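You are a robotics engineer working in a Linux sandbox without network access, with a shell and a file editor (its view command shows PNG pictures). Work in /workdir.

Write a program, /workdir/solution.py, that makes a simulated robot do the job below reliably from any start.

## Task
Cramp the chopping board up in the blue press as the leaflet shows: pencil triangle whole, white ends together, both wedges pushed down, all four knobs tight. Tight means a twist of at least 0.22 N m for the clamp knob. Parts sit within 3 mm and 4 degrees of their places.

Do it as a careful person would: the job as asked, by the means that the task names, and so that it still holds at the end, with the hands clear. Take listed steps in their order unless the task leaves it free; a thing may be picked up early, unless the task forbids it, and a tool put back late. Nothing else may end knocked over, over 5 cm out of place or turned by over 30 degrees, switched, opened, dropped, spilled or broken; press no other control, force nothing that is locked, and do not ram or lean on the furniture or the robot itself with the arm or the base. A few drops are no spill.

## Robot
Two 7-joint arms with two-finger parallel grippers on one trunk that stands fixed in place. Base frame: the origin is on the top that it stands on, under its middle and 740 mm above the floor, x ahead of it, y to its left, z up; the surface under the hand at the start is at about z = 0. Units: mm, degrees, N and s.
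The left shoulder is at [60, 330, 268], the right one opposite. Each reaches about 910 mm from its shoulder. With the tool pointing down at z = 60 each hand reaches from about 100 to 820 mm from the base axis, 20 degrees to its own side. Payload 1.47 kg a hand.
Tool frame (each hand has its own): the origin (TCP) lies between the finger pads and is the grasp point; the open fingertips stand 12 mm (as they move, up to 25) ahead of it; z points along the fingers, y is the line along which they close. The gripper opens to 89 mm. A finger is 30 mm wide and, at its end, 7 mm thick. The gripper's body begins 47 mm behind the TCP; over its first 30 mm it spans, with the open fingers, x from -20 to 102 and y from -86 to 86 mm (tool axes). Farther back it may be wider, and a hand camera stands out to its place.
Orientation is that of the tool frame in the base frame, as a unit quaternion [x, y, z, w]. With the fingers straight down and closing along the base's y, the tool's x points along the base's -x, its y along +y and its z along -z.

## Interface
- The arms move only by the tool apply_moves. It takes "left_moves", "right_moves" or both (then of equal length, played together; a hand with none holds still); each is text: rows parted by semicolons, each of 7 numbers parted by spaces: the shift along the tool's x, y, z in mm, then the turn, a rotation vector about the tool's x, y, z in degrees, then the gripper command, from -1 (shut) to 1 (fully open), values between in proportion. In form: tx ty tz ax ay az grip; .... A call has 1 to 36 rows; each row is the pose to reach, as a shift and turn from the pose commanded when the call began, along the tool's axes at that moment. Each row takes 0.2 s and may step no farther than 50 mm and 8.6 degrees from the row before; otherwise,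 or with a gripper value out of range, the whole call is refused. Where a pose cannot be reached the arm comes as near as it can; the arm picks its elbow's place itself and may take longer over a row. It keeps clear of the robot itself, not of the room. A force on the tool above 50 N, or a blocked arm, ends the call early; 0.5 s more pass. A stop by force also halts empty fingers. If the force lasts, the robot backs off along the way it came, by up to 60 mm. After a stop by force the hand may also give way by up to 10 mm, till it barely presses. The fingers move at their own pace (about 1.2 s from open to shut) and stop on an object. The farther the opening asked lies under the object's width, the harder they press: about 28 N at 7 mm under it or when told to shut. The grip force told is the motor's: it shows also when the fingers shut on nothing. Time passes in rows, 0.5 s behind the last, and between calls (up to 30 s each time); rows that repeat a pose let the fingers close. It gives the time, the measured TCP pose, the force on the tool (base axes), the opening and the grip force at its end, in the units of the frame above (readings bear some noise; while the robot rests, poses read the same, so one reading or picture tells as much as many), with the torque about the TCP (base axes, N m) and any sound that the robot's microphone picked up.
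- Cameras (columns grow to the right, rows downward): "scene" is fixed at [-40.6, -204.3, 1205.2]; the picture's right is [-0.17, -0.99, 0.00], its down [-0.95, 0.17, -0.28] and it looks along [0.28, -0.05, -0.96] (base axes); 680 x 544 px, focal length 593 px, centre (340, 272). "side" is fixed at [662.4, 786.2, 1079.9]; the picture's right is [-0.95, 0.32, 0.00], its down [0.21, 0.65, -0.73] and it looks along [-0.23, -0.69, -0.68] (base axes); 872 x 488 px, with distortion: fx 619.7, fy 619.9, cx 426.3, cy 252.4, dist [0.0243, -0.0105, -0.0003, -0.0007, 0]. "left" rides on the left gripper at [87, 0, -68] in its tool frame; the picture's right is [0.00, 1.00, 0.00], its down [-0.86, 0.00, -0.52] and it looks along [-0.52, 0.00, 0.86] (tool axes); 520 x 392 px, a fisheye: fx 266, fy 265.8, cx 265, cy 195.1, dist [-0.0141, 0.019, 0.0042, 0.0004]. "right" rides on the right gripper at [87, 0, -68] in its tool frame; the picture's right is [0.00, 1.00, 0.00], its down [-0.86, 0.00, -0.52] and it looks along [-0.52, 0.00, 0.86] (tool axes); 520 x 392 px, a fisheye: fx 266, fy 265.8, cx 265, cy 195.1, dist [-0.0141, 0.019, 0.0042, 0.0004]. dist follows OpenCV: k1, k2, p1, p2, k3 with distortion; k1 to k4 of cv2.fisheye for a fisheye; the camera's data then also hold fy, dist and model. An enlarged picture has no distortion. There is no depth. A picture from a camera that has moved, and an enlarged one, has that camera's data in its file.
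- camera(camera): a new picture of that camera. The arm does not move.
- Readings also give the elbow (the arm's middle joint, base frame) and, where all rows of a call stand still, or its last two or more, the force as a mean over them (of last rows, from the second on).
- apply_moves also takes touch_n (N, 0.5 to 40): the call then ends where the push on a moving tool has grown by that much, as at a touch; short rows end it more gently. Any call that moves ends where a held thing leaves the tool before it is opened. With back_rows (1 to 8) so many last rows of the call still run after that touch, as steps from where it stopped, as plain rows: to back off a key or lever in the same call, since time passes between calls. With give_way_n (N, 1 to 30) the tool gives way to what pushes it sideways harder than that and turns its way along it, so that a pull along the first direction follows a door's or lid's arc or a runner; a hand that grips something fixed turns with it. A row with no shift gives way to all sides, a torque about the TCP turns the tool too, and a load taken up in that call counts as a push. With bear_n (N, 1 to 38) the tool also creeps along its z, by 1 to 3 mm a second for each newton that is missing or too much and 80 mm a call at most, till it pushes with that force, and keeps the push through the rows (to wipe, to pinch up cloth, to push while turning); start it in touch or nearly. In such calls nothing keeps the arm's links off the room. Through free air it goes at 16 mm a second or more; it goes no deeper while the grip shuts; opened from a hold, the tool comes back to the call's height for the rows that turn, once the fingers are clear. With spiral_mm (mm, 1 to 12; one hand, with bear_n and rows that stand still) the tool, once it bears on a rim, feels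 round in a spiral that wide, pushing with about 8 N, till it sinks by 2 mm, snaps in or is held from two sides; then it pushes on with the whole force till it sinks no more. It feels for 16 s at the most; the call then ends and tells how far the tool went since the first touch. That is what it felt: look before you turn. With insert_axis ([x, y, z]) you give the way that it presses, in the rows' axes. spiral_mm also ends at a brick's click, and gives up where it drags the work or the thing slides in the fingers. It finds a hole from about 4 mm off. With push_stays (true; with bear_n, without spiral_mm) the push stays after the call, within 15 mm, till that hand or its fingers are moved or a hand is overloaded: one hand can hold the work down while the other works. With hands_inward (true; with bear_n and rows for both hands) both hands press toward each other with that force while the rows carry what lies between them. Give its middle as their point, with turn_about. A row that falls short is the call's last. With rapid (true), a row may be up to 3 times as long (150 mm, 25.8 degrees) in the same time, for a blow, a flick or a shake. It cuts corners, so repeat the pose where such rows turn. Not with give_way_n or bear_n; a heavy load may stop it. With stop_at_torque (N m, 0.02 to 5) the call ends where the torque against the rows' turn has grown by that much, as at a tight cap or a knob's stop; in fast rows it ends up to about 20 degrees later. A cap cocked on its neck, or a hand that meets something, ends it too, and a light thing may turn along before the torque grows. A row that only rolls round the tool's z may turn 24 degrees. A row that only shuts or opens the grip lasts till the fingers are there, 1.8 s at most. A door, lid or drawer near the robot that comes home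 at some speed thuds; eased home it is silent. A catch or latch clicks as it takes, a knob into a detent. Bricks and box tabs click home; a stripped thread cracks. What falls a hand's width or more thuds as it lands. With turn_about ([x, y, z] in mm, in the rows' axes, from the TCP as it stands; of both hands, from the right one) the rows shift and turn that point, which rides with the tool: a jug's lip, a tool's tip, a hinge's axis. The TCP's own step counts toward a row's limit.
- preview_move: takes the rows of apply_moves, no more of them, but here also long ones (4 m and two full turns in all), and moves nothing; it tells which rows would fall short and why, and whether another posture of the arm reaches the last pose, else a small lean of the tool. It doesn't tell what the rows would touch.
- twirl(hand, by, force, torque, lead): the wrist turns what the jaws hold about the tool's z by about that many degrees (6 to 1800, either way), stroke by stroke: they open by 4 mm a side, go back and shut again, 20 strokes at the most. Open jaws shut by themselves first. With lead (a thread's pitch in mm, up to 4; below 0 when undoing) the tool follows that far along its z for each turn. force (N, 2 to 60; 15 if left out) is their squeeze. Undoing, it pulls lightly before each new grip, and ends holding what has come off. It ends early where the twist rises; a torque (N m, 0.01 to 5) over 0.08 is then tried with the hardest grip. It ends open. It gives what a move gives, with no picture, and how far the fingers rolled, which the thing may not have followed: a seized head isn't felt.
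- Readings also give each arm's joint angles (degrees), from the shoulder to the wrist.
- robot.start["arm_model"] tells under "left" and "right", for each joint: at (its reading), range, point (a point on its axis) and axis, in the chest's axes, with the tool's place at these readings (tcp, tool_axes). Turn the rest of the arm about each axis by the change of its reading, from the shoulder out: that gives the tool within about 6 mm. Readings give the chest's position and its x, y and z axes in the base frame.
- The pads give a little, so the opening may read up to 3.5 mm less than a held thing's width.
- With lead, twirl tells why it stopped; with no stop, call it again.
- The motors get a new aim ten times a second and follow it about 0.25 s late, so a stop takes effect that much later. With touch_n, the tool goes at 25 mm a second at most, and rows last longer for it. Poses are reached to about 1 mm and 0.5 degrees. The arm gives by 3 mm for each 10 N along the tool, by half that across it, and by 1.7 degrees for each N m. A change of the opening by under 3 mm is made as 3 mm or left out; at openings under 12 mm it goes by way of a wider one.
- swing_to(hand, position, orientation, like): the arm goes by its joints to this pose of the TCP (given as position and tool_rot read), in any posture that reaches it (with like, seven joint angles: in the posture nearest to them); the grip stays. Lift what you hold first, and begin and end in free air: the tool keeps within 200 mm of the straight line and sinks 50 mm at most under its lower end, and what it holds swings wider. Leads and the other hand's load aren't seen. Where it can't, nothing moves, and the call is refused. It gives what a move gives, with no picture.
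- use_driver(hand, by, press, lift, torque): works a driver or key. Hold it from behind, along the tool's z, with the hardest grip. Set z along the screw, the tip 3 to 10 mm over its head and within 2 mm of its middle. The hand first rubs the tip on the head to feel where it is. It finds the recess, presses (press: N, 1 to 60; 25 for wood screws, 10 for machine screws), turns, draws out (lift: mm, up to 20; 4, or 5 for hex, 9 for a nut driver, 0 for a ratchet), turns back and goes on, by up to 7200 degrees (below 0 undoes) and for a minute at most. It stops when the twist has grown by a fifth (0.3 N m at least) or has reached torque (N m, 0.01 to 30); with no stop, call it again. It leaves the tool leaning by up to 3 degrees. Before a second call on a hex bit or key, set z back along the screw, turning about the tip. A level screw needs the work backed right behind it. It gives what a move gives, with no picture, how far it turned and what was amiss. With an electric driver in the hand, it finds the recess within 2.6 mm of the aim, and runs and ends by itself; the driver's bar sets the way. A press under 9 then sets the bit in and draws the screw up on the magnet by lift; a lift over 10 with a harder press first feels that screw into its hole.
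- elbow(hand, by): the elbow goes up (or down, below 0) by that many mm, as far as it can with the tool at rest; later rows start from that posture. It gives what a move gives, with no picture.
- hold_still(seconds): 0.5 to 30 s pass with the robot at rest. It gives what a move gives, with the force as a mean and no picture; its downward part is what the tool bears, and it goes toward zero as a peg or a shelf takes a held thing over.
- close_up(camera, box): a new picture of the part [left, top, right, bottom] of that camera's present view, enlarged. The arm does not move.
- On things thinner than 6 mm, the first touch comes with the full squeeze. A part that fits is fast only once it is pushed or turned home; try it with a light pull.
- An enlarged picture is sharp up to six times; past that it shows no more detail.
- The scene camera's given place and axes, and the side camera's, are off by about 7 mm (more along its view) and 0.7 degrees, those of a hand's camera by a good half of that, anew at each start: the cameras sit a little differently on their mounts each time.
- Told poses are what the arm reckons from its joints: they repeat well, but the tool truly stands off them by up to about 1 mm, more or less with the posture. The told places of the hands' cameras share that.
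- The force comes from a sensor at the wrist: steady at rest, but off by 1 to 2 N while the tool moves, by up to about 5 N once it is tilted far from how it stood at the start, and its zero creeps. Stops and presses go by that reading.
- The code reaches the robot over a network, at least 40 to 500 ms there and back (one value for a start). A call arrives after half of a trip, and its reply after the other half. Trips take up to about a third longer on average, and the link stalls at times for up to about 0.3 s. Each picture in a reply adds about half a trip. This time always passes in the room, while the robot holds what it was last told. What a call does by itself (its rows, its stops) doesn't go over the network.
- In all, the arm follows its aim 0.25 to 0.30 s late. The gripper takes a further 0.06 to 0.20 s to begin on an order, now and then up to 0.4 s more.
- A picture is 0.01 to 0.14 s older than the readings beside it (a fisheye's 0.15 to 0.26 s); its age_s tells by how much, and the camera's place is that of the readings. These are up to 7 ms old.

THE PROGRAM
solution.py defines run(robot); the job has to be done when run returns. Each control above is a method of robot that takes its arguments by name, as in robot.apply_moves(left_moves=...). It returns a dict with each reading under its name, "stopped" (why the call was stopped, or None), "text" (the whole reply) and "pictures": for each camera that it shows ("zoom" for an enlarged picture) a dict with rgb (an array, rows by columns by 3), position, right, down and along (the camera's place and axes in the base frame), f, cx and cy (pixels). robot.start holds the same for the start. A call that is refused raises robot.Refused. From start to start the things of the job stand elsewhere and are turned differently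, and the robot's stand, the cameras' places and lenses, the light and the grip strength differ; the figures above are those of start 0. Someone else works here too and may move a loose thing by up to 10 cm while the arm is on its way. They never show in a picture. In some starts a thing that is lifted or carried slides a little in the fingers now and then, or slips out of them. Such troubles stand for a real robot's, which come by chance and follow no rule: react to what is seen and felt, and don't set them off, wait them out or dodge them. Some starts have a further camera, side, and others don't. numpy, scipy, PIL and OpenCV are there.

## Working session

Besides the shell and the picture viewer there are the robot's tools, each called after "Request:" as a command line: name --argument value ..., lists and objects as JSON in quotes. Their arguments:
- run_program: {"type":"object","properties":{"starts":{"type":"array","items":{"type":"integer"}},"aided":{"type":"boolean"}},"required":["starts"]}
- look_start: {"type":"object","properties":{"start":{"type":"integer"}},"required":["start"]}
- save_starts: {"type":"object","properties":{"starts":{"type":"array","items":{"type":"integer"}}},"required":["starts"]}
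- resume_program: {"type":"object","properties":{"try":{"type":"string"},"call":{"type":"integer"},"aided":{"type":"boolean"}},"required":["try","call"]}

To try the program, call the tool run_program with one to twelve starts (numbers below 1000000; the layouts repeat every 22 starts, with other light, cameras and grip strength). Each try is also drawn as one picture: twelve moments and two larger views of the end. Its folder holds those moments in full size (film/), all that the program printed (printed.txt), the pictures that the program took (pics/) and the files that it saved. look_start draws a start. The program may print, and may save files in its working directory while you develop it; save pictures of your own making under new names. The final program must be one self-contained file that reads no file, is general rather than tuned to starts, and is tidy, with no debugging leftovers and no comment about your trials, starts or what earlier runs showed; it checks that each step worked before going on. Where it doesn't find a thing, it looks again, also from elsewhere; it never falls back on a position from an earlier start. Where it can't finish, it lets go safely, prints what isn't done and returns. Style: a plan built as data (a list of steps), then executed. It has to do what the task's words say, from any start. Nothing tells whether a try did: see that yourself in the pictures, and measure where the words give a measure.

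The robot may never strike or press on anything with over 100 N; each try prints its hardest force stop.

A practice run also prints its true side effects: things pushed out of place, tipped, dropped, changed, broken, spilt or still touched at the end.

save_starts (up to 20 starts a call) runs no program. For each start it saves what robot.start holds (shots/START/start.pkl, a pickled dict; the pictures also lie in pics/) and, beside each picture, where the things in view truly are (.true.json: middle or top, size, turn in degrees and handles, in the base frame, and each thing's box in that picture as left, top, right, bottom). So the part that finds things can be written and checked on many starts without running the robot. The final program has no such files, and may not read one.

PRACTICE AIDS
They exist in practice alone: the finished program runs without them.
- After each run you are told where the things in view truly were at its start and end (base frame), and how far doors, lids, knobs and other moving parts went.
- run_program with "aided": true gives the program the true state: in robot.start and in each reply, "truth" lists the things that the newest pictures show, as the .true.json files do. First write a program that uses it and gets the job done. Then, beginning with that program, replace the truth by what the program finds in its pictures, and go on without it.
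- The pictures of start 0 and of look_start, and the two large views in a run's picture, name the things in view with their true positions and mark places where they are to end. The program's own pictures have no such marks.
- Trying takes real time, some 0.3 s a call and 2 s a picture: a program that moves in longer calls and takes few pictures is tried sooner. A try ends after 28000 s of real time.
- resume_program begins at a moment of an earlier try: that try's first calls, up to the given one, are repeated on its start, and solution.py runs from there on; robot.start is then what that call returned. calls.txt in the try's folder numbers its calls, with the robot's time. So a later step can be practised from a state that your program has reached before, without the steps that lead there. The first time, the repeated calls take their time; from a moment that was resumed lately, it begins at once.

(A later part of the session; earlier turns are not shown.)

Request:
run_program --starts '[24,35,7,11,14,15,16,17,18,19]'

```text
start 24: the program ran to its end; ended at 1889 s after 878 calls; force stops 0; side effects: none; picture: runs/026_start24/film.png
truly, at the start (base frame, mm): marked stave middle [315.0, -595.0, 10.0], turned -90.0 degrees; marked stave middle [326.0, -42.0, 10.0], turned 92.0 degrees; marked stave middle [264.0, -533.0, 10.0], turned -85.0 degrees; marked stave middle [241.0, 125.0, 10.0], turned -85.0 degrees; marked stave middle [191.0, -663.0, 10.0], turned -92.0 degrees; marked stave middle [258.0, 47.0, 10.0], turned -90.0 degrees; green packing strip middle [504.0, -157.0, 9.0], turned -161.0 degrees; clamping bar middle [279.0, 205.0, 11.0], turned 0.0 degrees; red wedge middle [291.0, 266.0, 30.0], turned -51.0 degrees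; green packing strip middle [462.0, -398.0, 9.0], turned -12.0 degrees; clamping bar middle [442.0, -737.0, 11.0], turned 2.0 degrees; red wedge middle [442.0, 122.0, 30.0], turned -115.0 degrees; clamp knob middle [530.0, -462.0, 15.0], turned 19.0 degrees; clamp knob middle [575.0, -628.0, 15.0], turned 135.0 degrees; clamp knob middle [329.0, -846.0, 15.0], turned -99.0 degrees; clamp knob middle [557.0, 181.0, 15.0], turned 73.0 degrees
truly, at the end (base frame, mm): marked stave middle [315.0, -161.0, 40.0], turned -90.0 degrees; marked stave middle [316.0, -200.0, 40.0], turned -90.0 degrees; marked stave middle [316.0, -241.0, 40.0], turned -90.0 degrees; marked stave middle [316.0, -283.0, 40.0], turned -90.0 degrees; marked stave middle [316.0, -324.0, 40.0], turned -90.0 degrees; marked stave middle [316.0, -362.0, 40.0], turned -90.0 degrees; green packing strip middle [315.0, -136.0, 39.0], turned 90.0 degrees; clamping bar middle [241.0, -270.0, 61.0], turned 90.0 degrees; red wedge middle [282.0, -406.0, 49.0], turned 90.0 degrees; green packing strip middle [315.0, -391.0, 39.0], turned -90.0 degrees; clamping bar middle [391.0, -269.0, 61.0], turned -90.0 degrees; red wedge middle [351.0, -406.0, 48.0], turned 90.0 degrees; clamp knob middle [390.0, -98.0, 87.0], turned -164.0 degrees; clamp knob middle [240.0, -98.0, 87.0], turned 3.0 degrees; clamp knob middle [390.0, -442.0, 87.0], turned -3.0 degrees; clamp knob middle [240.0, -442.0, 87.0], turned 76.0 degrees

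start 35: the program ran to its end; ended at 1622 s after 802 calls; force stops 0; side effects: none; picture: runs/026_start35/film.png
truly, at the start (base frame, mm): marked stave middle [243.0, -596.0, 10.0], turned -79.0 degrees; marked stave middle [217.0, -39.0, 10.0], turned 108.0 degrees; marked stave middle [246.0, -491.0, 10.0], turned -93.0 degrees; marked stave middle [333.0, 122.0, 10.0], turned -90.0 degrees; marked stave middle [391.0, -676.0, 10.0], turned 86.0 degrees; marked stave middle [315.0, 55.0, 10.0], turned -90.0 degrees; green packing strip middle [543.0, -235.0, 9.0], turned -2.0 degrees; clamping bar middle [392.0, 191.0, 11.0], turned 1.0 degrees; red wedge middle [507.0, -71.0, 30.0], turned 22.0 degrees; green packing strip middle [477.0, -416.0, 9.0], turned -18.0 degrees; clamping bar middle [339.0, -742.0, 11.0], turned 2.0 degrees; red wedge middle [430.0, -12.0, 30.0], turned 28.0 degrees; clamp knob middle [433.0, -812.0, 15.0], turned 100.0 degrees; clamp knob middle [397.0, -595.0, 15.0], turned -95.0 degrees; clamp knob middle [500.0, -576.0, 15.0], turned 81.0 degrees; clamp knob middle [226.0, 259.0, 15.0], turned 51.0 degrees
truly, at the end (base frame, mm): marked stave middle [315.0, -161.0, 40.0], turned -90.0 degrees; marked stave middle [316.0, -200.0, 40.0], turned -90.0 degrees; marked stave middle [316.0, -241.0, 40.0], turned -90.0 degrees; marked stave middle [315.0, -283.0, 40.0], turned -90.0 degrees; marked stave middle [316.0, -324.0, 40.0], turned -90.0 degrees; marked stave middle [315.0, -363.0, 40.0], turned -90.0 degrees; green packing strip middle [315.0, -392.0, 39.0], turned -90.0 degrees; clamping bar middle [241.0, -271.0, 61.0], turned -90.0 degrees; red wedge middle [282.0, -406.0, 50.0],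 turned -90.0 degrees; green packing strip middle [315.0, -136.0, 39.0], turned -90.0 degrees; clamping bar middle [391.0, -271.0, 61.0], turned -90.0 degrees; red wedge middle [350.0, -406.0, 50.0], turned -90.0 degrees; clamp knob middle [240.0, -442.0, 87.0], turned -152.0 degrees; clamp knob middle [390.0, -98.0, 87.0], turned 120.0 degrees; clamp knob middle [390.0, -442.0, 87.0], turned 163.0 degrees; clamp knob middle [240.0, -98.0, 87.0], turned -104.0 degrees

start 7: the program ran to its end; ended at 350 s after 130 calls; force stops 0; side effects: none; picture: runs/026_start7/film.png
truly, at the start (base frame, mm): marked stave middle [291.0, -579.0, 10.0], turned 85.0 degrees; marked stave middle [221.0, -34.0, 10.0], turned 84.0 degrees; marked stave middle [317.0, -494.0, 10.0], turned -90.0 degrees; marked stave middle [434.0, 140.0, 10.0], turned -76.0 degrees; marked stave middle [293.0, -661.0, 10.0], turned 81.0 degrees; marked stave middle [304.0, 51.0, 10.0], turned -88.0 degrees; green packing strip middle [471.0, -148.0, 9.0], turned 1.0 degrees; clamping bar middle [456.0, 274.0, 11.0], turned -17.0 degrees; red wedge middle [524.0, -240.0, 30.0], turned 137.0 degrees; green packing strip middle [496.0, -426.0, 9.0], turned -15.0 degrees; clamping bar middle [564.0, -812.0, 11.0], turned 154.0 degrees; red wedge middle [527.0, -77.0, 30.0], turned -68.0 degrees; clamp knob middle [453.0, -566.0, 15.0], turned -140.0 degrees; clamp knob middle [609.0, -646.0, 15.0], turned 131.0 degrees; clamp knob middle [538.0, -633.0, 15.0], turned 77.0 degrees; clamp knob middle [518.0, -166.0, 15.0], turned 104.0 degrees
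truly, at the end (base frame, mm): marked stave middle [315.0, -161.0, 40.0], turned -90.0 degrees; marked stave middle [174.0, -6.0, 10.0], turned 83.0 degrees; marked stave middle [317.0, -494.0, 10.0], turned -90.0 degrees; marked stave middle [434.0, 140.0, 10.0], turned -76.0 degrees; marked stave middle [293.0, -661.0, 10.0], turned 81.0 degrees; marked stave middle [304.0, 52.0, 10.0], turned -89.0 degrees; green packing strip middle [471.0, -148.0, 9.0], turned 1.0 degrees; clamping bar middle [456.0, 274.0, 11.0], turned -17.0 degrees; red wedge middle [524.0, -240.0, 30.0], turned 137.0 degrees; green packing strip middle [316.0, -136.0, 39.0], turned -90.0 degrees; clamping bar middle [564.0, -812.0, 11.0], turned 154.0 degrees; red wedge middle [527.0, -77.0, 30.0], turned -68.0 degrees; clamp knob middle [453.0, -566.0, 15.0], turned -140.0 degrees; clamp knob middle [609.0, -646.0, 15.0], turned 131.0 degrees; clamp knob middle [538.0, -633.0, 15.0], turned 77.0 degrees; clamp knob middle [518.0, -166.0, 15.0], turned 104.0 degrees

start 11: the program ran to its end; ended at 1131 s after 523 calls; force stops 0; side effects: none; picture: runs/026_start11/film.png
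truly, at the start (base frame, mm): marked stave middle [309.0, -586.0, 10.0], turned -80.0 degrees; marked stave middle [244.0, -36.0, 10.0], turned 82.0 degrees; marked stave middle [206.0, -501.0, 10.0], turned -85.0 degrees; marked stave middle [256.0, 126.0, 10.0], turned -92.0 degrees; marked stave middle [156.0, -696.0, 10.0], turned 74.0 degrees; marked stave middle [273.0, 46.0, 10.0], turned -91.0 degrees; green packing strip middle [409.0, -203.0, 9.0], turned -1.0 degrees; clamping bar middle [376.0, 195.0, 11.0], turned 1.0 degrees; red wedge middle [574.0, 106.0, 30.0], turned -10.0 degrees; green packing strip middle [460.0, -259.0, 9.0], turned 178.0 degrees; clamping bar middle [509.0, -773.0, 11.0], turned -176.0 degrees; red wedge middle [361.0, 302.0, 30.0], turned -140.0 degrees; clamp knob middle [440.0, -495.0, 15.0], turned -114.0 degrees; clamp knob middle [405.0, -399.0, 15.0], turned 99.0 degrees; clamp knob middle [526.0, -492.0, 15.0], turned 29.0 degrees; clamp knob middle [425.0, 139.0, 15.0], turned 64.0 degrees
truly, at the end (base frame, mm): marked stave middle [265.0, -161.0, 40.0], turned -90.0 degrees; marked stave middle [265.0, -200.0, 40.0], turned -90.0 degrees; marked stave middle [266.0, -241.0, 40.0], turned -90.0 degrees; marked stave middle [266.0, -283.0, 40.0], turned -90.0 degrees; marked stave middle [266.0, -324.0, 40.0], turned -90.0 degrees; marked stave middle [266.0, -363.0, 40.0], turned -90.0 degrees; green packing strip middle [266.0, -391.0, 39.0], turned -90.0 degrees; clamping bar middle [341.0, -269.0, 61.0], turned -90.0 degrees; red wedge middle [300.0, -406.0, 50.0], turned -90.0 degrees; green packing strip middle [266.0, -136.0, 39.0], turned 90.0 degrees; clamping bar middle [375.0, -675.0, 190.0],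 turned 135.0 degrees; red wedge middle [232.0, -406.0, 50.0], turned 90.0 degrees; clamp knob middle [440.0, -495.0, 15.0], turned -114.0 degrees; clamp knob middle [405.0, -399.0, 15.0], turned 99.0 degrees; clamp knob middle [526.0, -492.0, 15.0], turned 29.0 degrees; clamp knob middle [425.0, 139.0, 15.0], turned 64.0 degrees

start 14: the program ran to its end; ended at 876 s after 390 calls; force stops 0; side effects: none; picture: runs/026_start14/film.png
truly, at the start (base frame, mm): marked stave middle [303.0, -542.0, 10.0], turned -93.0 degrees; marked stave middle [299.0, 13.0, 10.0], turned 90.0 degrees; marked stave middle [332.0, -480.0, 10.0], turned -91.0 degrees; marked stave middle [241.0, 215.0, 10.0], turned -88.0 degrees; marked stave middle [182.0, -604.0, 10.0], turned 92.0 degrees; marked stave middle [277.0, 115.0, 10.0], turned -103.0 degrees; green packing strip middle [495.0, -99.0, 9.0], turned 7.0 degrees; clamping bar middle [437.0, 320.0, 11.0], turned -4.0 degrees; red wedge middle [504.0, 255.0, 30.0], turned 98.0 degrees; green packing strip middle [560.0, -558.0, 9.0], turned 140.0 degrees; clamping bar middle [389.0, -683.0, 11.0], turned 0.0 degrees; red wedge middle [589.0, 88.0, 30.0], turned -95.0 degrees; clamp knob middle [482.0, -270.0, 15.0], turned 51.0 degrees; clamp knob middle [454.0, -385.0, 15.0], turned 94.0 degrees; clamp knob middle [236.0, -750.0, 15.0], turned -56.0 degrees; clamp knob middle [521.0, 182.0, 15.0], turned -102.0 degrees
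truly, at the end (base frame, mm): marked stave middle [316.0, -111.0, 40.0], turned -90.0 degrees; marked stave middle [315.0, -150.0, 40.0], turned -90.0 degrees; marked stave middle [316.0, -191.0, 40.0], turned -90.0 degrees; marked stave middle [316.0, -233.0, 40.0], turned -90.0 degrees; marked stave middle [316.0, -274.0, 40.0], turned -90.0 degrees; marked stave middle [316.0, -313.0, 40.0], turned -90.0 degrees; green packing strip middle [316.0, -86.0, 39.0], turned -90.0 degrees; clamping bar middle [437.0, 320.0, 11.0], turned -4.0 degrees; red wedge middle [504.0, 255.0, 30.0], turned 98.0 degrees; green packing strip middle [318.0, -342.0, 39.0], turned 90.0 degrees; clamping bar middle [389.0, -683.0, 11.0], turned 0.0 degrees; red wedge middle [589.0, 88.0, 30.0], turned -95.0 degrees; clamp knob middle [482.0, -270.0, 15.0], turned 51.0 degrees; clamp knob middle [454.0, -385.0, 15.0], turned 94.0 degrees; clamp knob middle [236.0, -750.0, 15.0], turned -56.0 degrees; clamp knob middle [521.0, 182.0, 15.0], turned -102.0 degrees

start 15: the program ran to its end; ended at 1200 s after 532 calls; force stops 0; side effects: none; picture: runs/026_start15/film.png
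truly, at the start (base frame, mm): marked stave middle [334.0, -538.0, 10.0], turned -92.0 degrees; marked stave middle [303.0, 19.0, 10.0], turned 79.0 degrees; marked stave middle [346.0, -456.0, 10.0], turned -99.0 degrees; marked stave middle [298.0, 198.0, 10.0], turned -106.0 degrees; marked stave middle [231.0, -597.0, 10.0], turned -90.0 degrees; marked stave middle [325.0, 108.0, 10.0], turned -90.0 degrees; green packing strip middle [493.0, -236.0, 9.0], turned -1.0 degrees; clamping bar middle [409.0, 283.0, 11.0], turned 180.0 degrees; red wedge middle [541.0, 22.0, 30.0], turned 155.0 degrees; green packing strip middle [542.0, -323.0, 9.0], turned 6.0 degrees; clamping bar middle [212.0, -688.0, 11.0], turned -168.0 degrees; red wedge middle [538.0, -153.0, 30.0], turned 174.0 degrees; clamp knob middle [573.0, -494.0, 15.0], turned -128.0 degrees; clamp knob middle [485.0, -596.0, 15.0], turned -100.0 degrees; clamp knob middle [395.0, -796.0, 15.0], turned -47.0 degrees; clamp knob middle [589.0, 121.0, 15.0], turned -36.0 degrees
truly, at the end (base frame, mm): marked stave middle [316.0, -111.0, 40.0], turned -90.0 degrees; marked stave middle [316.0, -150.0, 40.0], turned -90.0 degrees; marked stave middle [314.0, -191.0, 40.0], turned -90.0 degrees; marked stave middle [315.0, -233.0, 40.0], turned -90.0 degrees; marked stave middle [316.0, -274.0, 40.0], turned -90.0 degrees; marked stave middle [315.0, -313.0, 40.0], turned -90.0 degrees; green packing strip middle [313.0, -86.0, 39.0], turned -90.0 degrees; clamping bar middle [409.0, 283.0, 11.0], turned 180.0 degrees; red wedge middle [541.0, 22.0, 30.0], turned 155.0 degrees; green packing strip middle [318.0, -342.0, 39.0], turned 90.0 degrees; clamping bar middle [212.0, -688.0, 11.0],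 turned -168.0 degrees; red wedge middle [538.0, -153.0, 30.0], turned 174.0 degrees; clamp knob middle [573.0, -494.0, 15.0], turned -128.0 degrees; clamp knob middle [485.0, -596.0, 15.0], turned -100.0 degrees; clamp knob middle [395.0, -796.0, 15.0], turned -47.0 degrees; clamp knob middle [589.0, 121.0, 15.0], turned -36.0 degrees

start 16: the program ran to its end; ended at 882 s after 424 calls; force stops 0; side effects: none; picture: runs/026_start16/film.png
truly, at the start (base frame, mm): marked stave middle [568.0, -582.0, 10.0], turned 86.0 degrees; marked stave middle [230.0, 20.0, 10.0], turned 94.0 degrees; marked stave middle [225.0, -481.0, 10.0], turned -89.0 degrees; marked stave middle [380.0, 200.0, 10.0], turned -103.0 degrees; marked stave middle [309.0, -614.0, 10.0], turned 86.0 degrees; marked stave middle [312.0, 107.0, 10.0], turned -93.0 degrees; green packing strip middle [477.0, -85.0, 9.0], turned 4.0 degrees; clamping bar middle [543.0, 296.0, 11.0], turned -2.0 degrees; red wedge middle [612.0, 35.0, 30.0], turned 69.0 degrees; green packing strip middle [481.0, -340.0, 9.0], turned 167.0 degrees; clamping bar middle [388.0, -680.0, 11.0], turned 0.0 degrees; red wedge middle [522.0, -178.0, 30.0], turned -171.0 degrees; clamp knob middle [394.0, -477.0, 15.0], turned 139.0 degrees; clamp knob middle [281.0, -781.0, 15.0], turned -78.0 degrees; clamp knob middle [583.0, -512.0, 15.0], turned 153.0 degrees; clamp knob middle [590.0, 161.0, 15.0], turned -122.0 degrees
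truly, at the end (base frame, mm): marked stave middle [315.0, -111.0, 40.0], turned -90.0 degrees; marked stave middle [315.0, -150.0, 40.0], turned -90.0 degrees; marked stave middle [315.0, -191.0, 40.0], turned -90.0 degrees; marked stave middle [316.0, -233.0, 40.0], turned -90.0 degrees; marked stave middle [316.0, -274.0, 40.0], turned -90.0 degrees; marked stave middle [316.0, -313.0, 40.0], turned -90.0 degrees; green packing strip middle [321.0, -342.0, 39.0], turned -90.0 degrees; clamping bar middle [543.0, 296.0, 11.0], turned -2.0 degrees; red wedge middle [612.0, 35.0, 30.0], turned 69.0 degrees; green packing strip middle [316.0, -86.0, 39.0], turned 90.0 degrees; clamping bar middle [388.0, -680.0, 11.0], turned 0.0 degrees; red wedge middle [522.0, -178.0, 30.0], turned -171.0 degrees; clamp knob middle [394.0, -477.0, 15.0], turned 139.0 degrees; clamp knob middle [281.0, -781.0, 15.0], turned -78.0 degrees; clamp knob middle [583.0, -512.0, 15.0], turned 153.0 degrees; clamp knob middle [590.0, 161.0, 15.0], turned -122.0 degrees

start 17: the program ran to its end; ended at 1744 s after 836 calls; force stops 0; side effects: none; picture: runs/026_start17/film.png
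truly, at the start (base frame, mm): marked stave middle [299.0, -593.0, 10.0], turned -89.0 degrees; marked stave middle [323.0, -39.0, 10.0], turned 90.0 degrees; marked stave middle [305.0, -522.0, 10.0], turned -86.0 degrees; marked stave middle [283.0, 131.0, 10.0], turned -91.0 degrees; marked stave middle [323.0, -662.0, 10.0], turned 92.0 degrees; marked stave middle [312.0, 29.0, 10.0], turned -90.0 degrees; green packing strip middle [473.0, -224.0, 9.0], turned 0.0 degrees; clamping bar middle [399.0, 187.0, 11.0], turned 0.0 degrees; red wedge middle [290.0, 309.0, 30.0], turned -132.0 degrees; green packing strip middle [548.0, -214.0, 9.0], turned -177.0 degrees; clamping bar middle [380.0, -744.0, 11.0], turned -177.0 degrees; red wedge middle [533.0, -77.0, 30.0], turned 68.0 degrees; clamp knob middle [568.0, -650.0, 15.0], turned 85.0 degrees; clamp knob middle [532.0, -477.0, 15.0], turned -136.0 degrees; clamp knob middle [491.0, -664.0, 15.0], turned -48.0 degrees; clamp knob middle [498.0, 131.0, 15.0], turned -110.0 degrees
truly, at the end (base frame, mm): marked stave middle [316.0, -161.0, 40.0], turned -90.0 degrees; marked stave middle [315.0, -200.0, 40.0], turned -90.0 degrees; marked stave middle [316.0, -241.0, 40.0], turned -90.0 degrees; marked stave middle [316.0, -283.0, 40.0], turned -90.0 degrees; marked stave middle [315.0, -324.0, 40.0], turned -90.0 degrees; marked stave middle [316.0, -363.0, 40.0], turned -90.0 degrees; green packing strip middle [316.0, -136.0, 39.0], turned -90.0 degrees; clamping bar middle [241.0, -270.0, 61.0], turned -90.0 degrees; red wedge middle [283.0, -406.0, 50.0], turned 90.0 degrees; green packing strip middle [316.0, -391.0, 39.0], turned 90.0 degrees; clamping bar middle [391.0, -269.0, 61.0],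 turned 90.0 degrees; red wedge middle [351.0, -406.0, 48.0], turned -90.0 degrees; clamp knob middle [240.0, -98.0, 87.0], turned -52.0 degrees; clamp knob middle [390.0, -98.0, 87.0], turned 37.0 degrees; clamp knob middle [390.0, -442.0, 87.0], turned 45.0 degrees; clamp knob middle [240.0, -442.0, 87.0], turned -107.0 degrees

start 18: the program ran to its end; ended at 1679 s after 828 calls; force stops 0; side effects: none; picture: runs/026_start18/film.png
truly, at the start (base frame, mm): marked stave middle [330.0, -595.0, 10.0], turned -90.0 degrees; marked stave middle [218.0, -21.0, 10.0], turned 84.0 degrees; marked stave middle [261.0, -528.0, 10.0], turned -82.0 degrees; marked stave middle [328.0, 134.0, 10.0], turned -94.0 degrees; marked stave middle [286.0, -670.0, 10.0], turned 83.0 degrees; marked stave middle [312.0, 57.0, 10.0], turned -86.0 degrees; green packing strip middle [475.0, -190.0, 9.0], turned -7.0 degrees; clamping bar middle [420.0, 277.0, 11.0], turned 26.0 degrees; red wedge middle [601.0, 18.0, 30.0], turned -74.0 degrees; green packing strip middle [541.0, -493.0, 9.0], turned 179.0 degrees; clamping bar middle [540.0, -743.0, 11.0], turned -178.0 degrees; red wedge middle [482.0, 146.0, 30.0], turned 83.0 degrees; clamp knob middle [663.0, -582.0, 15.0], turned -112.0 degrees; clamp knob middle [470.0, -362.0, 15.0], turned -35.0 degrees; clamp knob middle [449.0, -686.0, 15.0], turned -80.0 degrees; clamp knob middle [587.0, 132.0, 15.0], turned -91.0 degrees
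truly, at the end (base frame, mm): marked stave middle [315.0, -161.0, 40.0], turned -90.0 degrees; marked stave middle [316.0, -200.0, 40.0], turned -90.0 degrees; marked stave middle [315.0, -241.0, 40.0], turned -90.0 degrees; marked stave middle [316.0, -283.0, 40.0], turned -90.0 degrees; marked stave middle [316.0, -324.0, 40.0], turned -90.0 degrees; marked stave middle [316.0, -363.0, 40.0], turned -90.0 degrees; green packing strip middle [316.0, -136.0, 39.0], turned -90.0 degrees; clamping bar middle [240.0, -271.0, 61.0], turned -90.0 degrees; red wedge middle [282.0, -406.0, 50.0], turned 90.0 degrees; green packing strip middle [315.0, -391.0, 39.0], turned -90.0 degrees; clamping bar middle [391.0, -269.0, 61.0], turned 90.0 degrees; red wedge middle [350.0, -406.0, 50.0], turned -90.0 degrees; clamp knob middle [240.0, -98.0, 87.0], turned 99.0 degrees; clamp knob middle [390.0, -98.0, 87.0], turned 142.0 degrees; clamp knob middle [390.0, -442.0, 87.0], turned 25.0 degrees; clamp knob middle [240.0, -442.0, 87.0], turned -98.0 degrees

start 19: the program ran to its end; ended at 1783 s after 846 calls; force stops 0; side effects: none; picture: runs/026_start19/film.png
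truly, at the start (base frame, mm): marked stave middle [286.0, -610.0, 10.0], turned -90.0 degrees; marked stave middle [297.0, -41.0, 10.0], turned 93.0 degrees; marked stave middle [234.0, -507.0, 10.0], turned -97.0 degrees; marked stave middle [298.0, 162.0, 10.0], turned -103.0 degrees; marked stave middle [362.0, -677.0, 10.0], turned 87.0 degrees; marked stave middle [297.0, 50.0, 10.0], turned -88.0 degrees; green packing strip middle [550.0, -306.0, 9.0], turned 178.0 degrees; clamping bar middle [415.0, 273.0, 11.0], turned -10.0 degrees; red wedge middle [485.0, 136.0, 30.0], turned 141.0 degrees; green packing strip middle [493.0, -285.0, 9.0], turned -7.0 degrees; clamping bar middle [381.0, -736.0, 11.0], turned 0.0 degrees; red wedge middle [492.0, -69.0, 30.0], turned -121.0 degrees; clamp knob middle [456.0, -433.0, 15.0], turned -41.0 degrees; clamp knob middle [305.0, -821.0, 15.0], turned 154.0 degrees; clamp knob middle [481.0, -532.0, 15.0], turned 101.0 degrees; clamp knob middle [452.0, -127.0, 15.0], turned -32.0 degrees
truly, at the end (base frame, mm): marked stave middle [315.0, -161.0, 40.0], turned -90.0 degrees; marked stave middle [315.0, -200.0, 40.0], turned -90.0 degrees; marked stave middle [316.0, -241.0, 40.0], turned -90.0 degrees; marked stave middle [316.0, -283.0, 40.0], turned -90.0 degrees; marked stave middle [316.0, -324.0, 40.0], turned -90.0 degrees; marked stave middle [316.0, -363.0, 40.0], turned -90.0 degrees; green packing strip middle [316.0, -391.0, 39.0], turned 90.0 degrees; clamping bar middle [240.0, -269.0, 61.0], turned -90.0 degrees; red wedge middle [281.0, -406.0, 49.0], turned 90.0 degrees; green packing strip middle [316.0, -136.0, 39.0], turned -90.0 degrees; clamping bar middle [389.0, -270.0, 61.0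], turned -90.0 degrees; red wedge middle [348.0, -406.0, 50.0], turned 90.0 degrees; clamp knob middle [390.0, -98.0, 87.0], turned 150.0 degrees; clamp knob middle [240.0, -442.0, 87.0], turned -115.0 degrees; clamp knob middle [240.0, -98.0, 87.0], turned -171.0 degrees; clamp knob middle [390.0, -442.0, 87.0], turned 7.0 degrees
```

```bash
cd /workdir; for d in runs/026_start*; do echo "== $d"; grep -E '!!|^END|missing' $d/printed.txt | grep -v 'missing \[\]' | cut -c1-150 | uniq -c; done
```

```text
== runs/026_start11
      1     missing ['stave 5']
      1 !!TROUBLE the wedge slipped out of the fingers
      1 !!TROUBLE the bar slipped out of the fingers
      7 !!TROUBLE the right arm fell short of its aim
      1 !!TROUBLE the right arm has no clear way
      1 END calls 523 pics 80 t1131.2 real1215
== runs/026_start14
      8 !!TROUBLE the right arm fell short of its aim
      1 END calls 390 pics 38 t876.2 real872
== runs/026_start15
      1 !!TROUBLE the stave 2 slipped out of the fingers
      1 !!TROUBLE the stave 2 met something above the rails
      1 !!TROUBLE the stave 3 slipped out of the fingers
      1 !!TROUBLE the fingers did not close on the stave 3 as they should
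      1 !!TROUBLE the stave 4 met something above the rails
      8 !!TROUBLE the right arm fell short of its aim
      1 END calls 532 pics 74 t1199.4 real1174
== runs/026_start16
      1 !!TROUBLE the stave 5 met something above the rails
      8 !!TROUBLE the right arm fell short of its aim
      1 END calls 424 pics 46 t881.6 real875
== runs/026_start17
      1 END calls 836 pics 67 t1744.0 real2152
== runs/026_start18
      1 END calls 828 pics 67 t1678.7 real2063
== runs/026_start19
      1 END calls 846 pics 67 t1782.8 real2124
== runs/026_start24
      1 END calls 878 pics 69 t1889.1 real2317
== runs/026_start35
      1 END calls 802 pics 67 t1621.5 real1978
== runs/026_start7
      8 !!TROUBLE the right arm has no clear way
      1 END calls 130 pics 29 t350.4 real505
```

```bash
cd /workdir && f(){ grep -v '^$' runs/026_start$1/printed.txt | grep -m1 -B$3 -A$4 "$2" | sed -E 's/\{.hand.*\}//' | cut -c1-175; }; echo == 14; f 14 'fell short' 14 8; echo == 16; f 16 'fell short' 8 2;  echo == 7; f 7 'no clear way' 22 6
```

```text
== 14
#232   feel(right (324.5,-344.5,76.3 y-0.3 t0.8) 3 1.50) -> False | (324.5,-344.2,75.9 y0.1 t1.0) f[ 0.  -0.4  0.1] m[6 1 1] w16.1 part(0.2,-122.9,47.2 y0.4 t0.3)
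#233   grip(right 19.60) -> None | (324.5,-344.2,75.9 y0.1 t1.0) f[ 0.1 -0.4  0.3] m[6 4 2] w19.9
#234 t564 >> shove(strip(315.4,-344.0,47.2 y0.3 t0.3) (0.0,-122.0,39.0 y0.0 t0.0) 10 76)
#235   travel(right (391.3,-327.9,123.5 y-0.1 t12.0) 0) -> None err[-0.1  0.1 -0.9] q[ 26. -19. -32. 153.   2.  45.  -6.]
#237   grip(right 80) -> None | (391.2,-327.7,90.1 y-0.5 t12.1) f[ 0.2 -0.4  0.1] m[5 5 2] w79.9
#238   feel(right (391.3,-327.9,66.5 y-0.1 t12.0) 4) -> False | (390.9,-327.6,66.1 y0.1 t11.8) f[-0.4 -0.1  0.3] m[ 0 -4 -1] w79.9
#239   feel(right (391.3,-310.4,66.5 y-0.1 t12.0) 5 2) -> True | (391.9,-313.1,66.1 y0.1 t12.1) f[-0.4 -1.9  0. ] m[-4  0  1] w80.4
#240   shove(strip(315.4,-344.0,47.2 y0.3 t0.3) (0.0,-122.0,39.0 y0.0 t0.0) 10 76) -> -2.28 
#240 t576 >> shove(strip(315.3,-340.8,39.0 y-0.1 t0.0) (0.0,-122.0,39.0 y0.0 t0.0) 10 -76)
    elbow  [-5.6, -61.3, -9.3, 178.2, 4.0, 64.9, -11.6]
#242   travel(right (239.3,-327.6,123.5 y-0.1 t12.0) 0) -> None err[ 0.2  0.7 -0.8] q[ -6. -61.  -9. 178.   4.  65. -12.]
#244   grip(right 80) -> None | (239.3,-327.6,90.0 y0.0 t12.1) f[-0.2 -0.1  0.4] m[ 0 -2  1] w79.9
#245   feel(right (239.3,-327.6,66.5 y-0.1 t12.0) 4) -> False | (239.4,-327.5,85.8 y0.0 t12.1) f[-0.2  0.   0.7] m[-2 -3  0] w79.9
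#246   feel(right (239.3,-310.1,66.5 y-0.1 t12.0) 5 2) -> False | (239.4,-327.4,85.8 y0.0 t12.1) f[-0.1 -0.3  0.5] m[ 2 -1  1] w79.9
!!TROUBLE the right arm fell short of its aim
#247 t587 >> recover()
#248 t589 ===== 8 lay the second strip {'name': 'strip', 'y': -122, 'depth': 6.5, 'gap': 1, 'floor': 51, 'shoves': (76, -76)} real636
#248 t589 >> drag(right strip(315.2,-355.4,39.0 y-0.1 t0.0) [ 0.  11.3  0. ])
    elbow  [-28.5, -34.2, 27.2, 168.6, 21.4, 44.4, -21.1]
#250   travel(right (315.2,-355.4,96.5 y-0.1 t0.0)) -> None err[-0.1  0.6  0.4] q[-28. -34.  27. 169.  21.  44. -21.]
#251   grip(right 0) -> None | (315.3,-354.8,97.1 y0.1 t0.3) f[-0.3 -0.6  0.3] m[ 8 -4  0] w0.0
#252   feel(right (315.2,-355.4,63.5 y-0.1 t0.0) 2 1.50) -> True | (315.5,-355.4,71.9 y0.1 t0.3) f[ 0.1 -0.1  0.5] m[1 1 2] w0.0
#253   bear(right 7) -> False | (315.9,-355.5,71.4 y0.1 t0.0) f[-2.6  0.   6.2] m[ 4 11  1] w0.0
== 16
#272   feel(right (391.0,-326.8,66.5 y0.1 t12.0) 4) -> False | (391.3,-326.5,66.5 y0.0 t11.9) f[-0.2 -0.8 -0.2] m[11 -4 -1] w80.2
#273   feel(right (391.0,-309.3,66.5 y0.1 t12.0) 5 2) -> True | (390.7,-312.7,66.2 y0.0 t11.8) f[-0.7 -3.2  0.1] m[ 4 -6 -3] w80.9
#274   shove(strip(315.2,-343.4,47.9 y0.1 t0.2) (0.0,-122.0,39.0 y0.0 t0.0) 10 76) -> -1.55 
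#274 t607 >> shove(strip(315.0,-340.8,39.0 y0.1 t0.0) (0.0,-122.0,39.0 y0.0 t0.0) 10 -76)
#275   travel(right (239.0,-327.1,123.5 y0.1 t12.0) 0) -> None err[0.1 0.3 0.2] q[ -6. -61.  -8. 178.   5.  65. -12.]
#277   grip(right 80) -> None | (239.1,-326.7,89.6 y0.0 t12.0) f[-0.2 -0.8 -0.2] m[11 -3 -1] w80.2
#278   feel(right (239.0,-327.1,66.5 y0.1 t12.0) 4) -> False | (239.0,-326.8,84.7 y0.0 t12.0) f[-0.3 -0.9 -0.1] m[12 -6 -1] w80.2
#279   feel(right (239.0,-309.6,66.5 y0.1 t12.0) 5 2) -> False | (239.0,-326.8,84.7 y0.0 t12.0) f[-0.3 -0.8 -0.3] m[11 -6 -2] w80.2
!!TROUBLE the right arm fell short of its aim
#280 t615 >> recover()
#281 t617 ===== 8 lay the second strip {'name': 'strip', 'y': -122, 'depth': 6.5, 'gap': 1, 'floor': 51, 'shoves': (76, -76)} real660
== 7
#107   look(right) ->  pic24
#108   travel(right (236.6,-107.2,226.3 y180.0 t20.0)) -> None err[-0.6  0.3 -0.5] q[  67.  -26.  -22.  140.    5.   78. -134.]
#109   look(right) ->  pic25
#109   find_fallen(stave 2None [] [[-62.00,503.24],[-316.19,249.06]]) -> [[0.96,(174.4,-4.1,10.0 y173.4 t0.0)],[0.96,(174.4,-4.1,10.0 y173.4 t0.0)],[0.90,(174.4,-4.2,9.9 y173.
#110   travel(right (275.4,69.5,155.2 y180.0 t20.0)) -> None err[ 1.5 -0.8 -0.2] q[  72.   11.  -19.  116.   21.   68. -137.]
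#111   look(right) ->  pic26
#112   travel(right (147.9,-4.1,305.2 y180.0 t20.0)) -> None err[-0.6 -0.1  0. ] q[  79.  -22.  -14.  126.   13.   84. -116.]
#113   look(right) ->  pic27
#114   travel(right (275.4,-77.7,155.2 y180.0 t20.0)) -> None err[ 0.2 -0.5  0.6] q[  69.  -10.  -27.  139.    9.   66. -142.]
#115   look(right) ->  pic28
#115   find_fallen(stave 2None [] [[31.79,317.04],[-146.71,138.53]]) -> [[0.97,(174.5,-4.0,10.0 y173.4 t0.0)],[0.97,(174.5,-4.0,10.0 y173.4 t0.0)],[0.91,(174.5,-3.9,9.7 y173.4
#115   search_near(stave 2None [220.6 -33.6  10. ]) -> True 
#116   travel(right (232.6,-10.7,136.3 y173.4 t20.0)) -> None err[0.7 0.5 0.4] q[  74.   -5.  -21.  138.   18.   58. -132.]
#117   look(right) ->  pic29
#117   locate(right stave 2(174.5,-4.0,10.0 y173.4 t0.0) 173.42) -> True stave 2(174.7,-3.9,10.0 y173.4 t0.0)
#117 t280 >> pick_up(right stave 2(174.7,-3.9,10.0 y173.4 t0.0) G[-3.0 (184.4,-7.0,38.3 y173.4 t0.0) o52])
#118   travel(right (184.4,-7.0,60.3 y173.4 t0.0)) -> None err[ 0.5 -0.4 -0.7] q[  76.   -4.   -8.  154.   -1.   30. -103.]
#119   grip(right 52.00) -> None | (184.9,-7.2,59.8 y173.2 t0.3) f[-0.2  0.3 -0.1] m[-5 -4  2] w51.5
#120   feel(right (184.4,-7.0,38.3 y173.4 t0.0) 5 5) -> False | (183.6,-6.7,38.0 y173.2 t0.3) f[-0.2  0.4 -0.1] m[-5 -5  2] w51.5
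#121   grip(right 0) -> None | (183.7,-6.7,38.2 y173.2 t0.4) f[-0.3 -0.1  0.1] m[-2  6  7] w43.9
#121   lose(stave 2(174.7,-3.9,10.0 y173.4 t0.0)) -> None 
#122 t292 >> lower_onto_rails((0.0,70.0,40.0 y0.0 t0.0) 16.50 0)
!!TROUBLE the right arm has no clear way
#122 t292 >> recover()
#123 t295 >> put_aside(right)
#123 t295 >> spare_place(right stave 2None (9.5,0.0,28.2 y-0.0 t0.0) (0.0,0.0,10.0 y0.0 t0.0) 0 {})
#123   lose(stave 2None) -> None 
#123   spare_place(right stave 2None (9.5,0.0,28.2 y-0.0 t0.0) (0.0,0.0,10.0 y0.0 t0.0) 0 {}) -> (525.0,-425.0,10.0 y90.0 t0.0) 
#123 t295 >> set_down(right (525.0,-425.0,10.0 y90.0 t0.0))
```

```bash
cd /workdir && f(){ grep -v '^$' runs/026_start$1/printed.txt | grep -v elbow | grep -m1 -B$3 -A$4 "$2" | cut -c1-185; }; f 11 'bar slipped' 5 42 | grep -v 'look(right'
```

```text
#486   feel(right (498.3,-772.7,34.1 y4.0 t25.0) 5 5) -> False | (498.9,-773.2,34.5 y4.0 t25.2) f[0.5 0.2 0.4] m[-3  7 -1] w47.5
#487   grip(right 0) -> None | (498.9,-772.9,34.6 y4.0 t25.2) f[0.2 0.6 0.8] m[ -4 -11   9] w28.0
#487   lose(bar(508.9,-772.0,11.0 y4.0 t0.0)) -> None 
#488 t1015 >> over_studs((-75.0,0.0,61.0 y-90.0 t0.0))
#488 t1015 >> unwind(right)
!!TROUBLE the bar slipped out of the fingers
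#489 t1016 >> recover()
#489 t1016 ===== 14 put on the front bar {'x': -75.0, 'pitch': 25} real1071
#489 t1016 >> search(barNone)
#489 t1016 >> search_near(barNone [ 484.3 -749.3  155.4])
#490   travel(right (510.8,-749.3,226.3 y0.0 t20.0)) -> None err[ 0.3 -0.1  0.4] q[ 105.  -21. -148.   99.    4.   49.  -48.]
#492   travel(right (383.3,-675.7,226.3 y0.0 t20.0)) -> None err[-0.9  0.2  0.1] q[  96.    8. -150.  129.   27.   49.  -70.]
#494   travel(right (383.3,-822.9,226.3 y0.0 t20.0)) -> None err[ 0.5 -0.5 -0.5] q[  89.  -19. -148.  100.    9.   54.  -65.]
#495   find_fallen(barNone [] [[123.45,845.12],[-1110.10,-388.43]]) -> [[0.92,(512.2,-799.5,14.0 y-176.8 t90.0)],[0.92,(512.2,-799.5,14.0 y3.2 t90.0)],[0.86,(512.6,-799.5,13.9 y3.1 t89.
#496   travel(right (496.2,-725.9,209.9 y0.0 t20.0)) -> None err[-0.   1.1  0.7] q[ 100.  -17. -143.  108.    6.   45.  -50.]
#498   travel(right (368.7,-799.5,209.9 y0.0 t20.0)) -> None err[ 0.2 -0.3 -0.4] q[  86.  -14. -146.  109.   13.   50.  -69.]
#500   travel(right (496.2,-873.1,209.9 y0.0 t20.0)) -> None err[-0.   0.3 -1.2] q[ 105.  -42. -150.   71.   -4.   60.  -52.]
#501   find_fallen(barNone [] [[291.38,733.04],[-1020.35,-578.68]]) -> [[0.94,(512.2,-799.7,14.0 y-176.9 t90.0)],[0.94,(512.2,-799.7,14.0 y3.1 t90.0)],[0.88,(512.6,-799.7,13.5 y-176.9 t
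#501   search_near(barNone [ 484.3 -749.3  155.4]) -> True 
#501 t1031 >> fetch(bar pitch=25)
#501 t1031 >> rearrange(bar(512.2,-799.7,14.0 y-176.9 t90.0) {'pitch': 25})
#501 t1031 >> spare_place(right bar(512.2,-799.7,14.0 y-176.9 t90.0) (0.0,0.0,31.3 y-180.0 t90.0) (0.0,0.0,190.0 y0.0 t90.0) 1 {'pitch': 25})
#501   lose(bar(512.2,-799.7,14.0 y-176.9 t90.0)) -> None 
#501   spare_place(right bar(512.2,-799.7,14.0 y-176.9 t90.0) (0.0,0.0,31.3 y-180.0 t90.0) (0.0,0.0,190.0 y0.0 t90.0) 1 {'pitch': 25}) -> (375.0,-675.0,190.0 y135.0 t90.0) 
#502   travel(right (453.8,-802.9,267.3 y3.1 t20.0)) -> None err[ 0.  -0.   0.7] q[  93.  -23. -142.   90.    3.   60.  -57.]
#503   locate(right bar(512.2,-799.7,14.0 y-176.9 t90.0) -176.87) -> True bar(512.1,-799.5,14.0 y-176.9 t90.0)
#503 t1061 >> spare_place(right bar(512.1,-799.5,14.0 y-176.9 t90.0) (-0.0,0.0,31.3 y-180.0 t90.0) (0.0,0.0,190.0 y0.0 t90.0) 1 {'pitch': 25})
#503   lose(bar(512.1,-799.5,14.0 y-176.9 t90.0)) -> None 
#503   spare_place(right bar(512.1,-799.5,14.0 y-176.9 t90.0) (-0.0,0.0,31.3 y-180.0 t90.0) (0.0,0.0,190.0 y0.0 t90.0) 1 {'pitch': 25}) -> (375.0,-675.0,190.0 y135.0 t90.0) 
#503 t1061 >> pick_up(right bar(512.1,-799.5,14.0 y-176.9 t90.0) G[3.2 (494.2,-800.5,39.7 y3.1 t35.0) o42])
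#505   travel(right (472.4,-801.7,70.8 y3.1 t35.0)) -> None err[0.6 0.7 0.4] q[ 103.  -36. -155.  106.   37.   28.  -92.]
#506   grip(right 42.00) -> None | (472.7,-800.9,70.8 y2.9 t35.3) f[0.3 0.6 0. ] m[-8  2 -4] w42.5
#507   feel(right (494.2,-800.5,39.7 y3.1 t35.0) 5 5) -> False | (493.9,-800.6,39.6 y3.2 t35.1) f[0.2 0.5 0.4] m[-6  2 -4] w42.5
#508   grip(right 0) -> None | (493.9,-800.4,39.5 y3.1 t35.1) f[0.4 1.  1. ] m[ -5  23 -19] w22.0
#508   lose(bar(512.1,-799.5,14.0 y-176.9 t90.0)) -> None 
#509 t1095 >> set_down(right (375.0,-675.0,190.0 y135.0 t90.0))
#511   travel(right (357.0,-693.0,222.2 y-135.0 t55.0)) -> None err[-0.4  0.5 -0.1] q[  78.  -20. -147.  108.   39.   84.   52.]
#512   feel(right (357.0,-693.0,204.2 y-135.0 t55.0) 3 1.50) -> True | (357.3,-693.4,207.8 y-135.3 t54.9) f[ 0.7  0.2 -0.1] m[-3  8  3] w22.0 part(110.2,-406.3,189.5 y-16.8 t89.8)
#513   grip(right 36.00) -> None | (357.3,-693.4,207.8 y-135.3 t54.9) f[ 0.9  0.3 -0.3] m[1 5 3] w36.5
#514 t1109 >> rearrange(bar(375.0,-675.0,190.0 y135.0 t90.0) {'pitch': 25})
#514 t1109 >> spare_place(right bar(375.0,-675.0,190.0 y135.0 t90.0) (-40.3,-0.0,-9.1 y180.0 t45.0) (0.0,0.0,11.0 y0.0 t0.0) 0 {'pitch': 25})
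```

```bash
cd /workdir && f(){ grep -v '^$' runs/026_start$1/printed.txt | grep -v elbow | grep -B$3 -A$4 "$2" | cut -c1-200; }; f 15 'met something above' 6 0; f 16 'met something above' 7 0; echo; grep -h 'slipped' -B2 runs/026_start1[15]/printed.txt | cut -c1-160
```

```text
#127 t320 >> lower_onto_rails((0.0,70.0,40.0 y0.0 t0.0) 16.50 0)
#129   travel(right (328.9,-165.8,130.6 y0.1 t0.0)) -> None err[-0.2  0.1  0.3] q[ 41. -22. -10. 156.  -6.  46.  36.]
#130   look(right) ->  pic30
       check_hold Fit[s0.80 seen0.57 [-3.4 -0.6 -3.  -2.8 -0.7]]
#130   check_hold(right) -> None hold(-23.5,-0.3,16.7 y-0.7 t2.8)[0.  2.8 0.7]
#132   feel(right (331.6,-166.4,61.8 y-0.6 t2.8) 3) -> True | (332.3,-166.2,65.2 y-0.3 t2.3) f[-0.1  0.  -1.2] m[ 1 -5  0] w44.1 part(-3.5,53.7,47.6 y0.2 t0.5)
!!TROUBLE the stave 2 met something above the rails
--
#257 t634 >> lower_onto_rails((0.0,-13.0,40.0 y0.0 t0.0) 16.50 0)
#259   travel(right (329.0,-248.8,130.3 y0.1 t0.0)) -> None err[-1.7  0.6  1.3] q[ 24. -31.  -8. 162.  -6.  49.  21.]
#260   look(right) ->  pic57
       check_hold Fit[s0.83 seen0.59 [-0.2 -0.5 -0.8 -0.7 -0.7]]
#260   check_hold(right) -> None hold(-20.2,-0.2,19.2 y-0.7 t0.7)[-0.   0.7  0.7]
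#262   feel(right (329.1,-249.3,63.5 y-0.6 t0.7) 3) -> True | (329.6,-249.3,65.4 y-0.6 t0.5) f[-0.5 -0.1 -1.4] m[  0 -10   0] w45.8 part(-3.6,-29.5,46.0 y-0.0 t0.3)
!!TROUBLE the stave 4 met something above the rails
#179   lose(stave 5(310.3,-613.8,10.0 y176.1 t0.0)) -> None 
#180 t428 >> lower_onto_rails((0.0,-54.0,40.0 y0.0 t0.0) 16.50 0)
#182   travel(right (331.0,-290.8,132.2 y0.1 t0.0)) -> None err[ 0.1  0.1 -0.7] q[  3. -32.   6. 163.   4.  49.   5.]
#183   look(right) ->  pic32
       check_hold Fit[s0.89 seen0.51 [ 0.7  0.3 -0.7 -0.2  0.1]]
#183   check_hold(right) -> None hold(-19.4,0.2,21.4 y0.1 t0.2)[-0.   0.2 -0.1]
#185   feel(right (330.2,-290.6,65.5 y0.2 t0.2) 3) -> True | (330.6,-291.0,69.3 y0.6 t0.4) f[ 0.1 -0.4 -1.4] m[7 0 1] w36.1 part(-3.6,-71.2,47.8 y0.3 t0.4)
!!TROUBLE the stave 5 met something above the rails

#344   grip(right 0) -> None | (361.0,303.3,67.2 y40.7 t0.1) f[-0.5 -0.3  0.4] m[ 6 -7  1] w30.0
#344   lose(wedge(361.4,303.2,30.0 y40.6 t0.0)) -> None 
!!TROUBLE the wedge slipped out of the fingers
--
#488 t1015 >> over_studs((-75.0,0.0,61.0 y-90.0 t0.0))
#488 t1015 >> unwind(right)
!!TROUBLE the bar slipped out of the fingers
--
#98   lose(stave 2(302.4,19.6,10.0 y168.7 t0.0)) -> None 
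#99 t256 >> lower_onto_rails((0.0,70.0,40.0 y0.0 t0.0) 16.50 0)
!!TROUBLE the stave 2 slipped out of the fingers
--
       check_hold Fit[s0.89 seen0.52 [-0.9 -0.8 -0.6 -0.2 -0.2]]
#186   check_hold(right) -> None hold(-61.0,-0.6,21.2 y-0.2 t0.2)[-0.   0.2  0.2]
!!TROUBLE the stave 3 slipped out of the fingers
```

```bash
cd /workdir && grep -v '^$' runs/026_start16/printed.txt | grep -v elbow | grep -B32 -A32 'met something above' | grep -E 'feel|inspect|shove|TROUB|grip' | cut -c1-190; sed -n '184,187p' runs/026_start16/calls.txt | cut -c1-400
```

```text
#158   feel(right (330.8,-249.9,61.8 y0.1 t0.7) 3) -> False | (331.4,-249.7,61.9 y0.2 t0.7) f[ 0.1 -0.4 -1.3] m[ 6 -2  0] w46.0 part(-3.4,-29.3,44.1 y0.1 t0.0)
#159   feel(right (341.8,-249.9,61.8 y0.1 t0.7) 3 1) -> True | (335.1,-249.7,61.9 y-0.2 t0.6) f[-0.5 -0.3 -1.8] m[7 3 3] w46.0 part(0.3,-29.2,44.2 y-0.3 t0.2)
#160   feel(right (334.1,-249.9,54.8 y0.1 t0.7) 3 1.50) -> True | (335.1,-249.7,61.5 y-0.3 t0.6) f[-0.5 -0.5  0.1] m[ 9 21  6] w46.0 part(0.3,-29.1,43.8 y-0.4 t0.1)
#161   grip(right 49.50) -> None | (335.1,-249.8,61.5 y-0.3 t0.6) f[-0.1 -0.3 -0.2] m[ 5 -2  1] w49.0
#162 t388 >> shove(stave 4(315.1,-249.5,43.8 y-0.3 t0.1) (0.0,-13.0,40.0 y0.0 t0.0) 16.50 0)
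#165   grip(right 80) -> None | (314.3,-239.8,89.7 y0.1 t11.9) f[-0.3 -0.5 -0.5] m[10 -5  0] w80.6
#166   feel(right (314.8,-239.5,68.5 y0.1 t12.0) 4) -> False | (314.9,-239.2,68.1 y0.1 t11.9) f[-0.3 -0.5 -0.4] m[ 8 -4  0] w80.6
#167   feel(right (314.8,-215.5,68.5 y0.1 t12.0) 5 2) -> True | (315.2,-218.9,68.4 y0.0 t11.8) f[-0.2 -2.5  0.1] m[-1  0 -3] w80.9
#168   shove(stave 4(315.1,-249.5,43.8 y-0.3 t0.1) (0.0,-13.0,40.0 y0.0 t0.0) 16.50 0) -> -1.49 
#171   inspect(stave 4(314.8,-231.9,40.0 y0.1 t0.0) (0.0,-13.0,40.0 y0.0 t0.0)) -> None [0.7 0.  0.  0. ] sup 0.99 0.99 0.53 0.99 0.99 0.84 0.99
#177   grip(right 56.00) -> None | (290.3,-612.8,61.8 y176.0 t0.4) f[ 0.  -0.6 -0.4] m[9 1 1] w55.9
#178   feel(right (290.3,-612.4,31.6 y176.1 t0.0) 5 5) -> False | (290.2,-611.8,32.0 y176.0 t0.4) f[ 0.1 -0.4 -0.2] m[7 1 0] w55.9
#179   grip(right 0) -> None | (290.2,-611.8,32.1 y176.0 t0.4) f[-0.3  0.2  0.8] m[  5 -22  10] w36.1
#185   feel(right (330.2,-290.6,65.5 y0.2 t0.2) 3) -> True | (330.6,-291.0,69.3 y0.6 t0.4) f[ 0.1 -0.4 -1.4] m[7 0 1] w36.1 part(-3.6,-71.2,47.8 y0.3 t0.4)
!!TROUBLE the stave 5 met something above the rails
#188   feel(right (319.3,-574.7,27.5 y0.1 t0.2) 3 1.50) -> True | (319.5,-574.8,36.6 y0.2 t0.2) f[-0.1  0.   1.6] m[4 9 7] w36.1 part(-15.3,-354.8,15.2 y-0.0 t0.3)
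#189   grip(right 50.10) -> None | (319.2,-574.8,36.4 y0.1 t0.3) f[ 0.  -0.7 -0.3] m[11  0  1] w50.5
184 437.6 s apply_moves
185 440.1 s apply_moves
186 442.7 s apply_moves
187 446.1 s apply_moves
```

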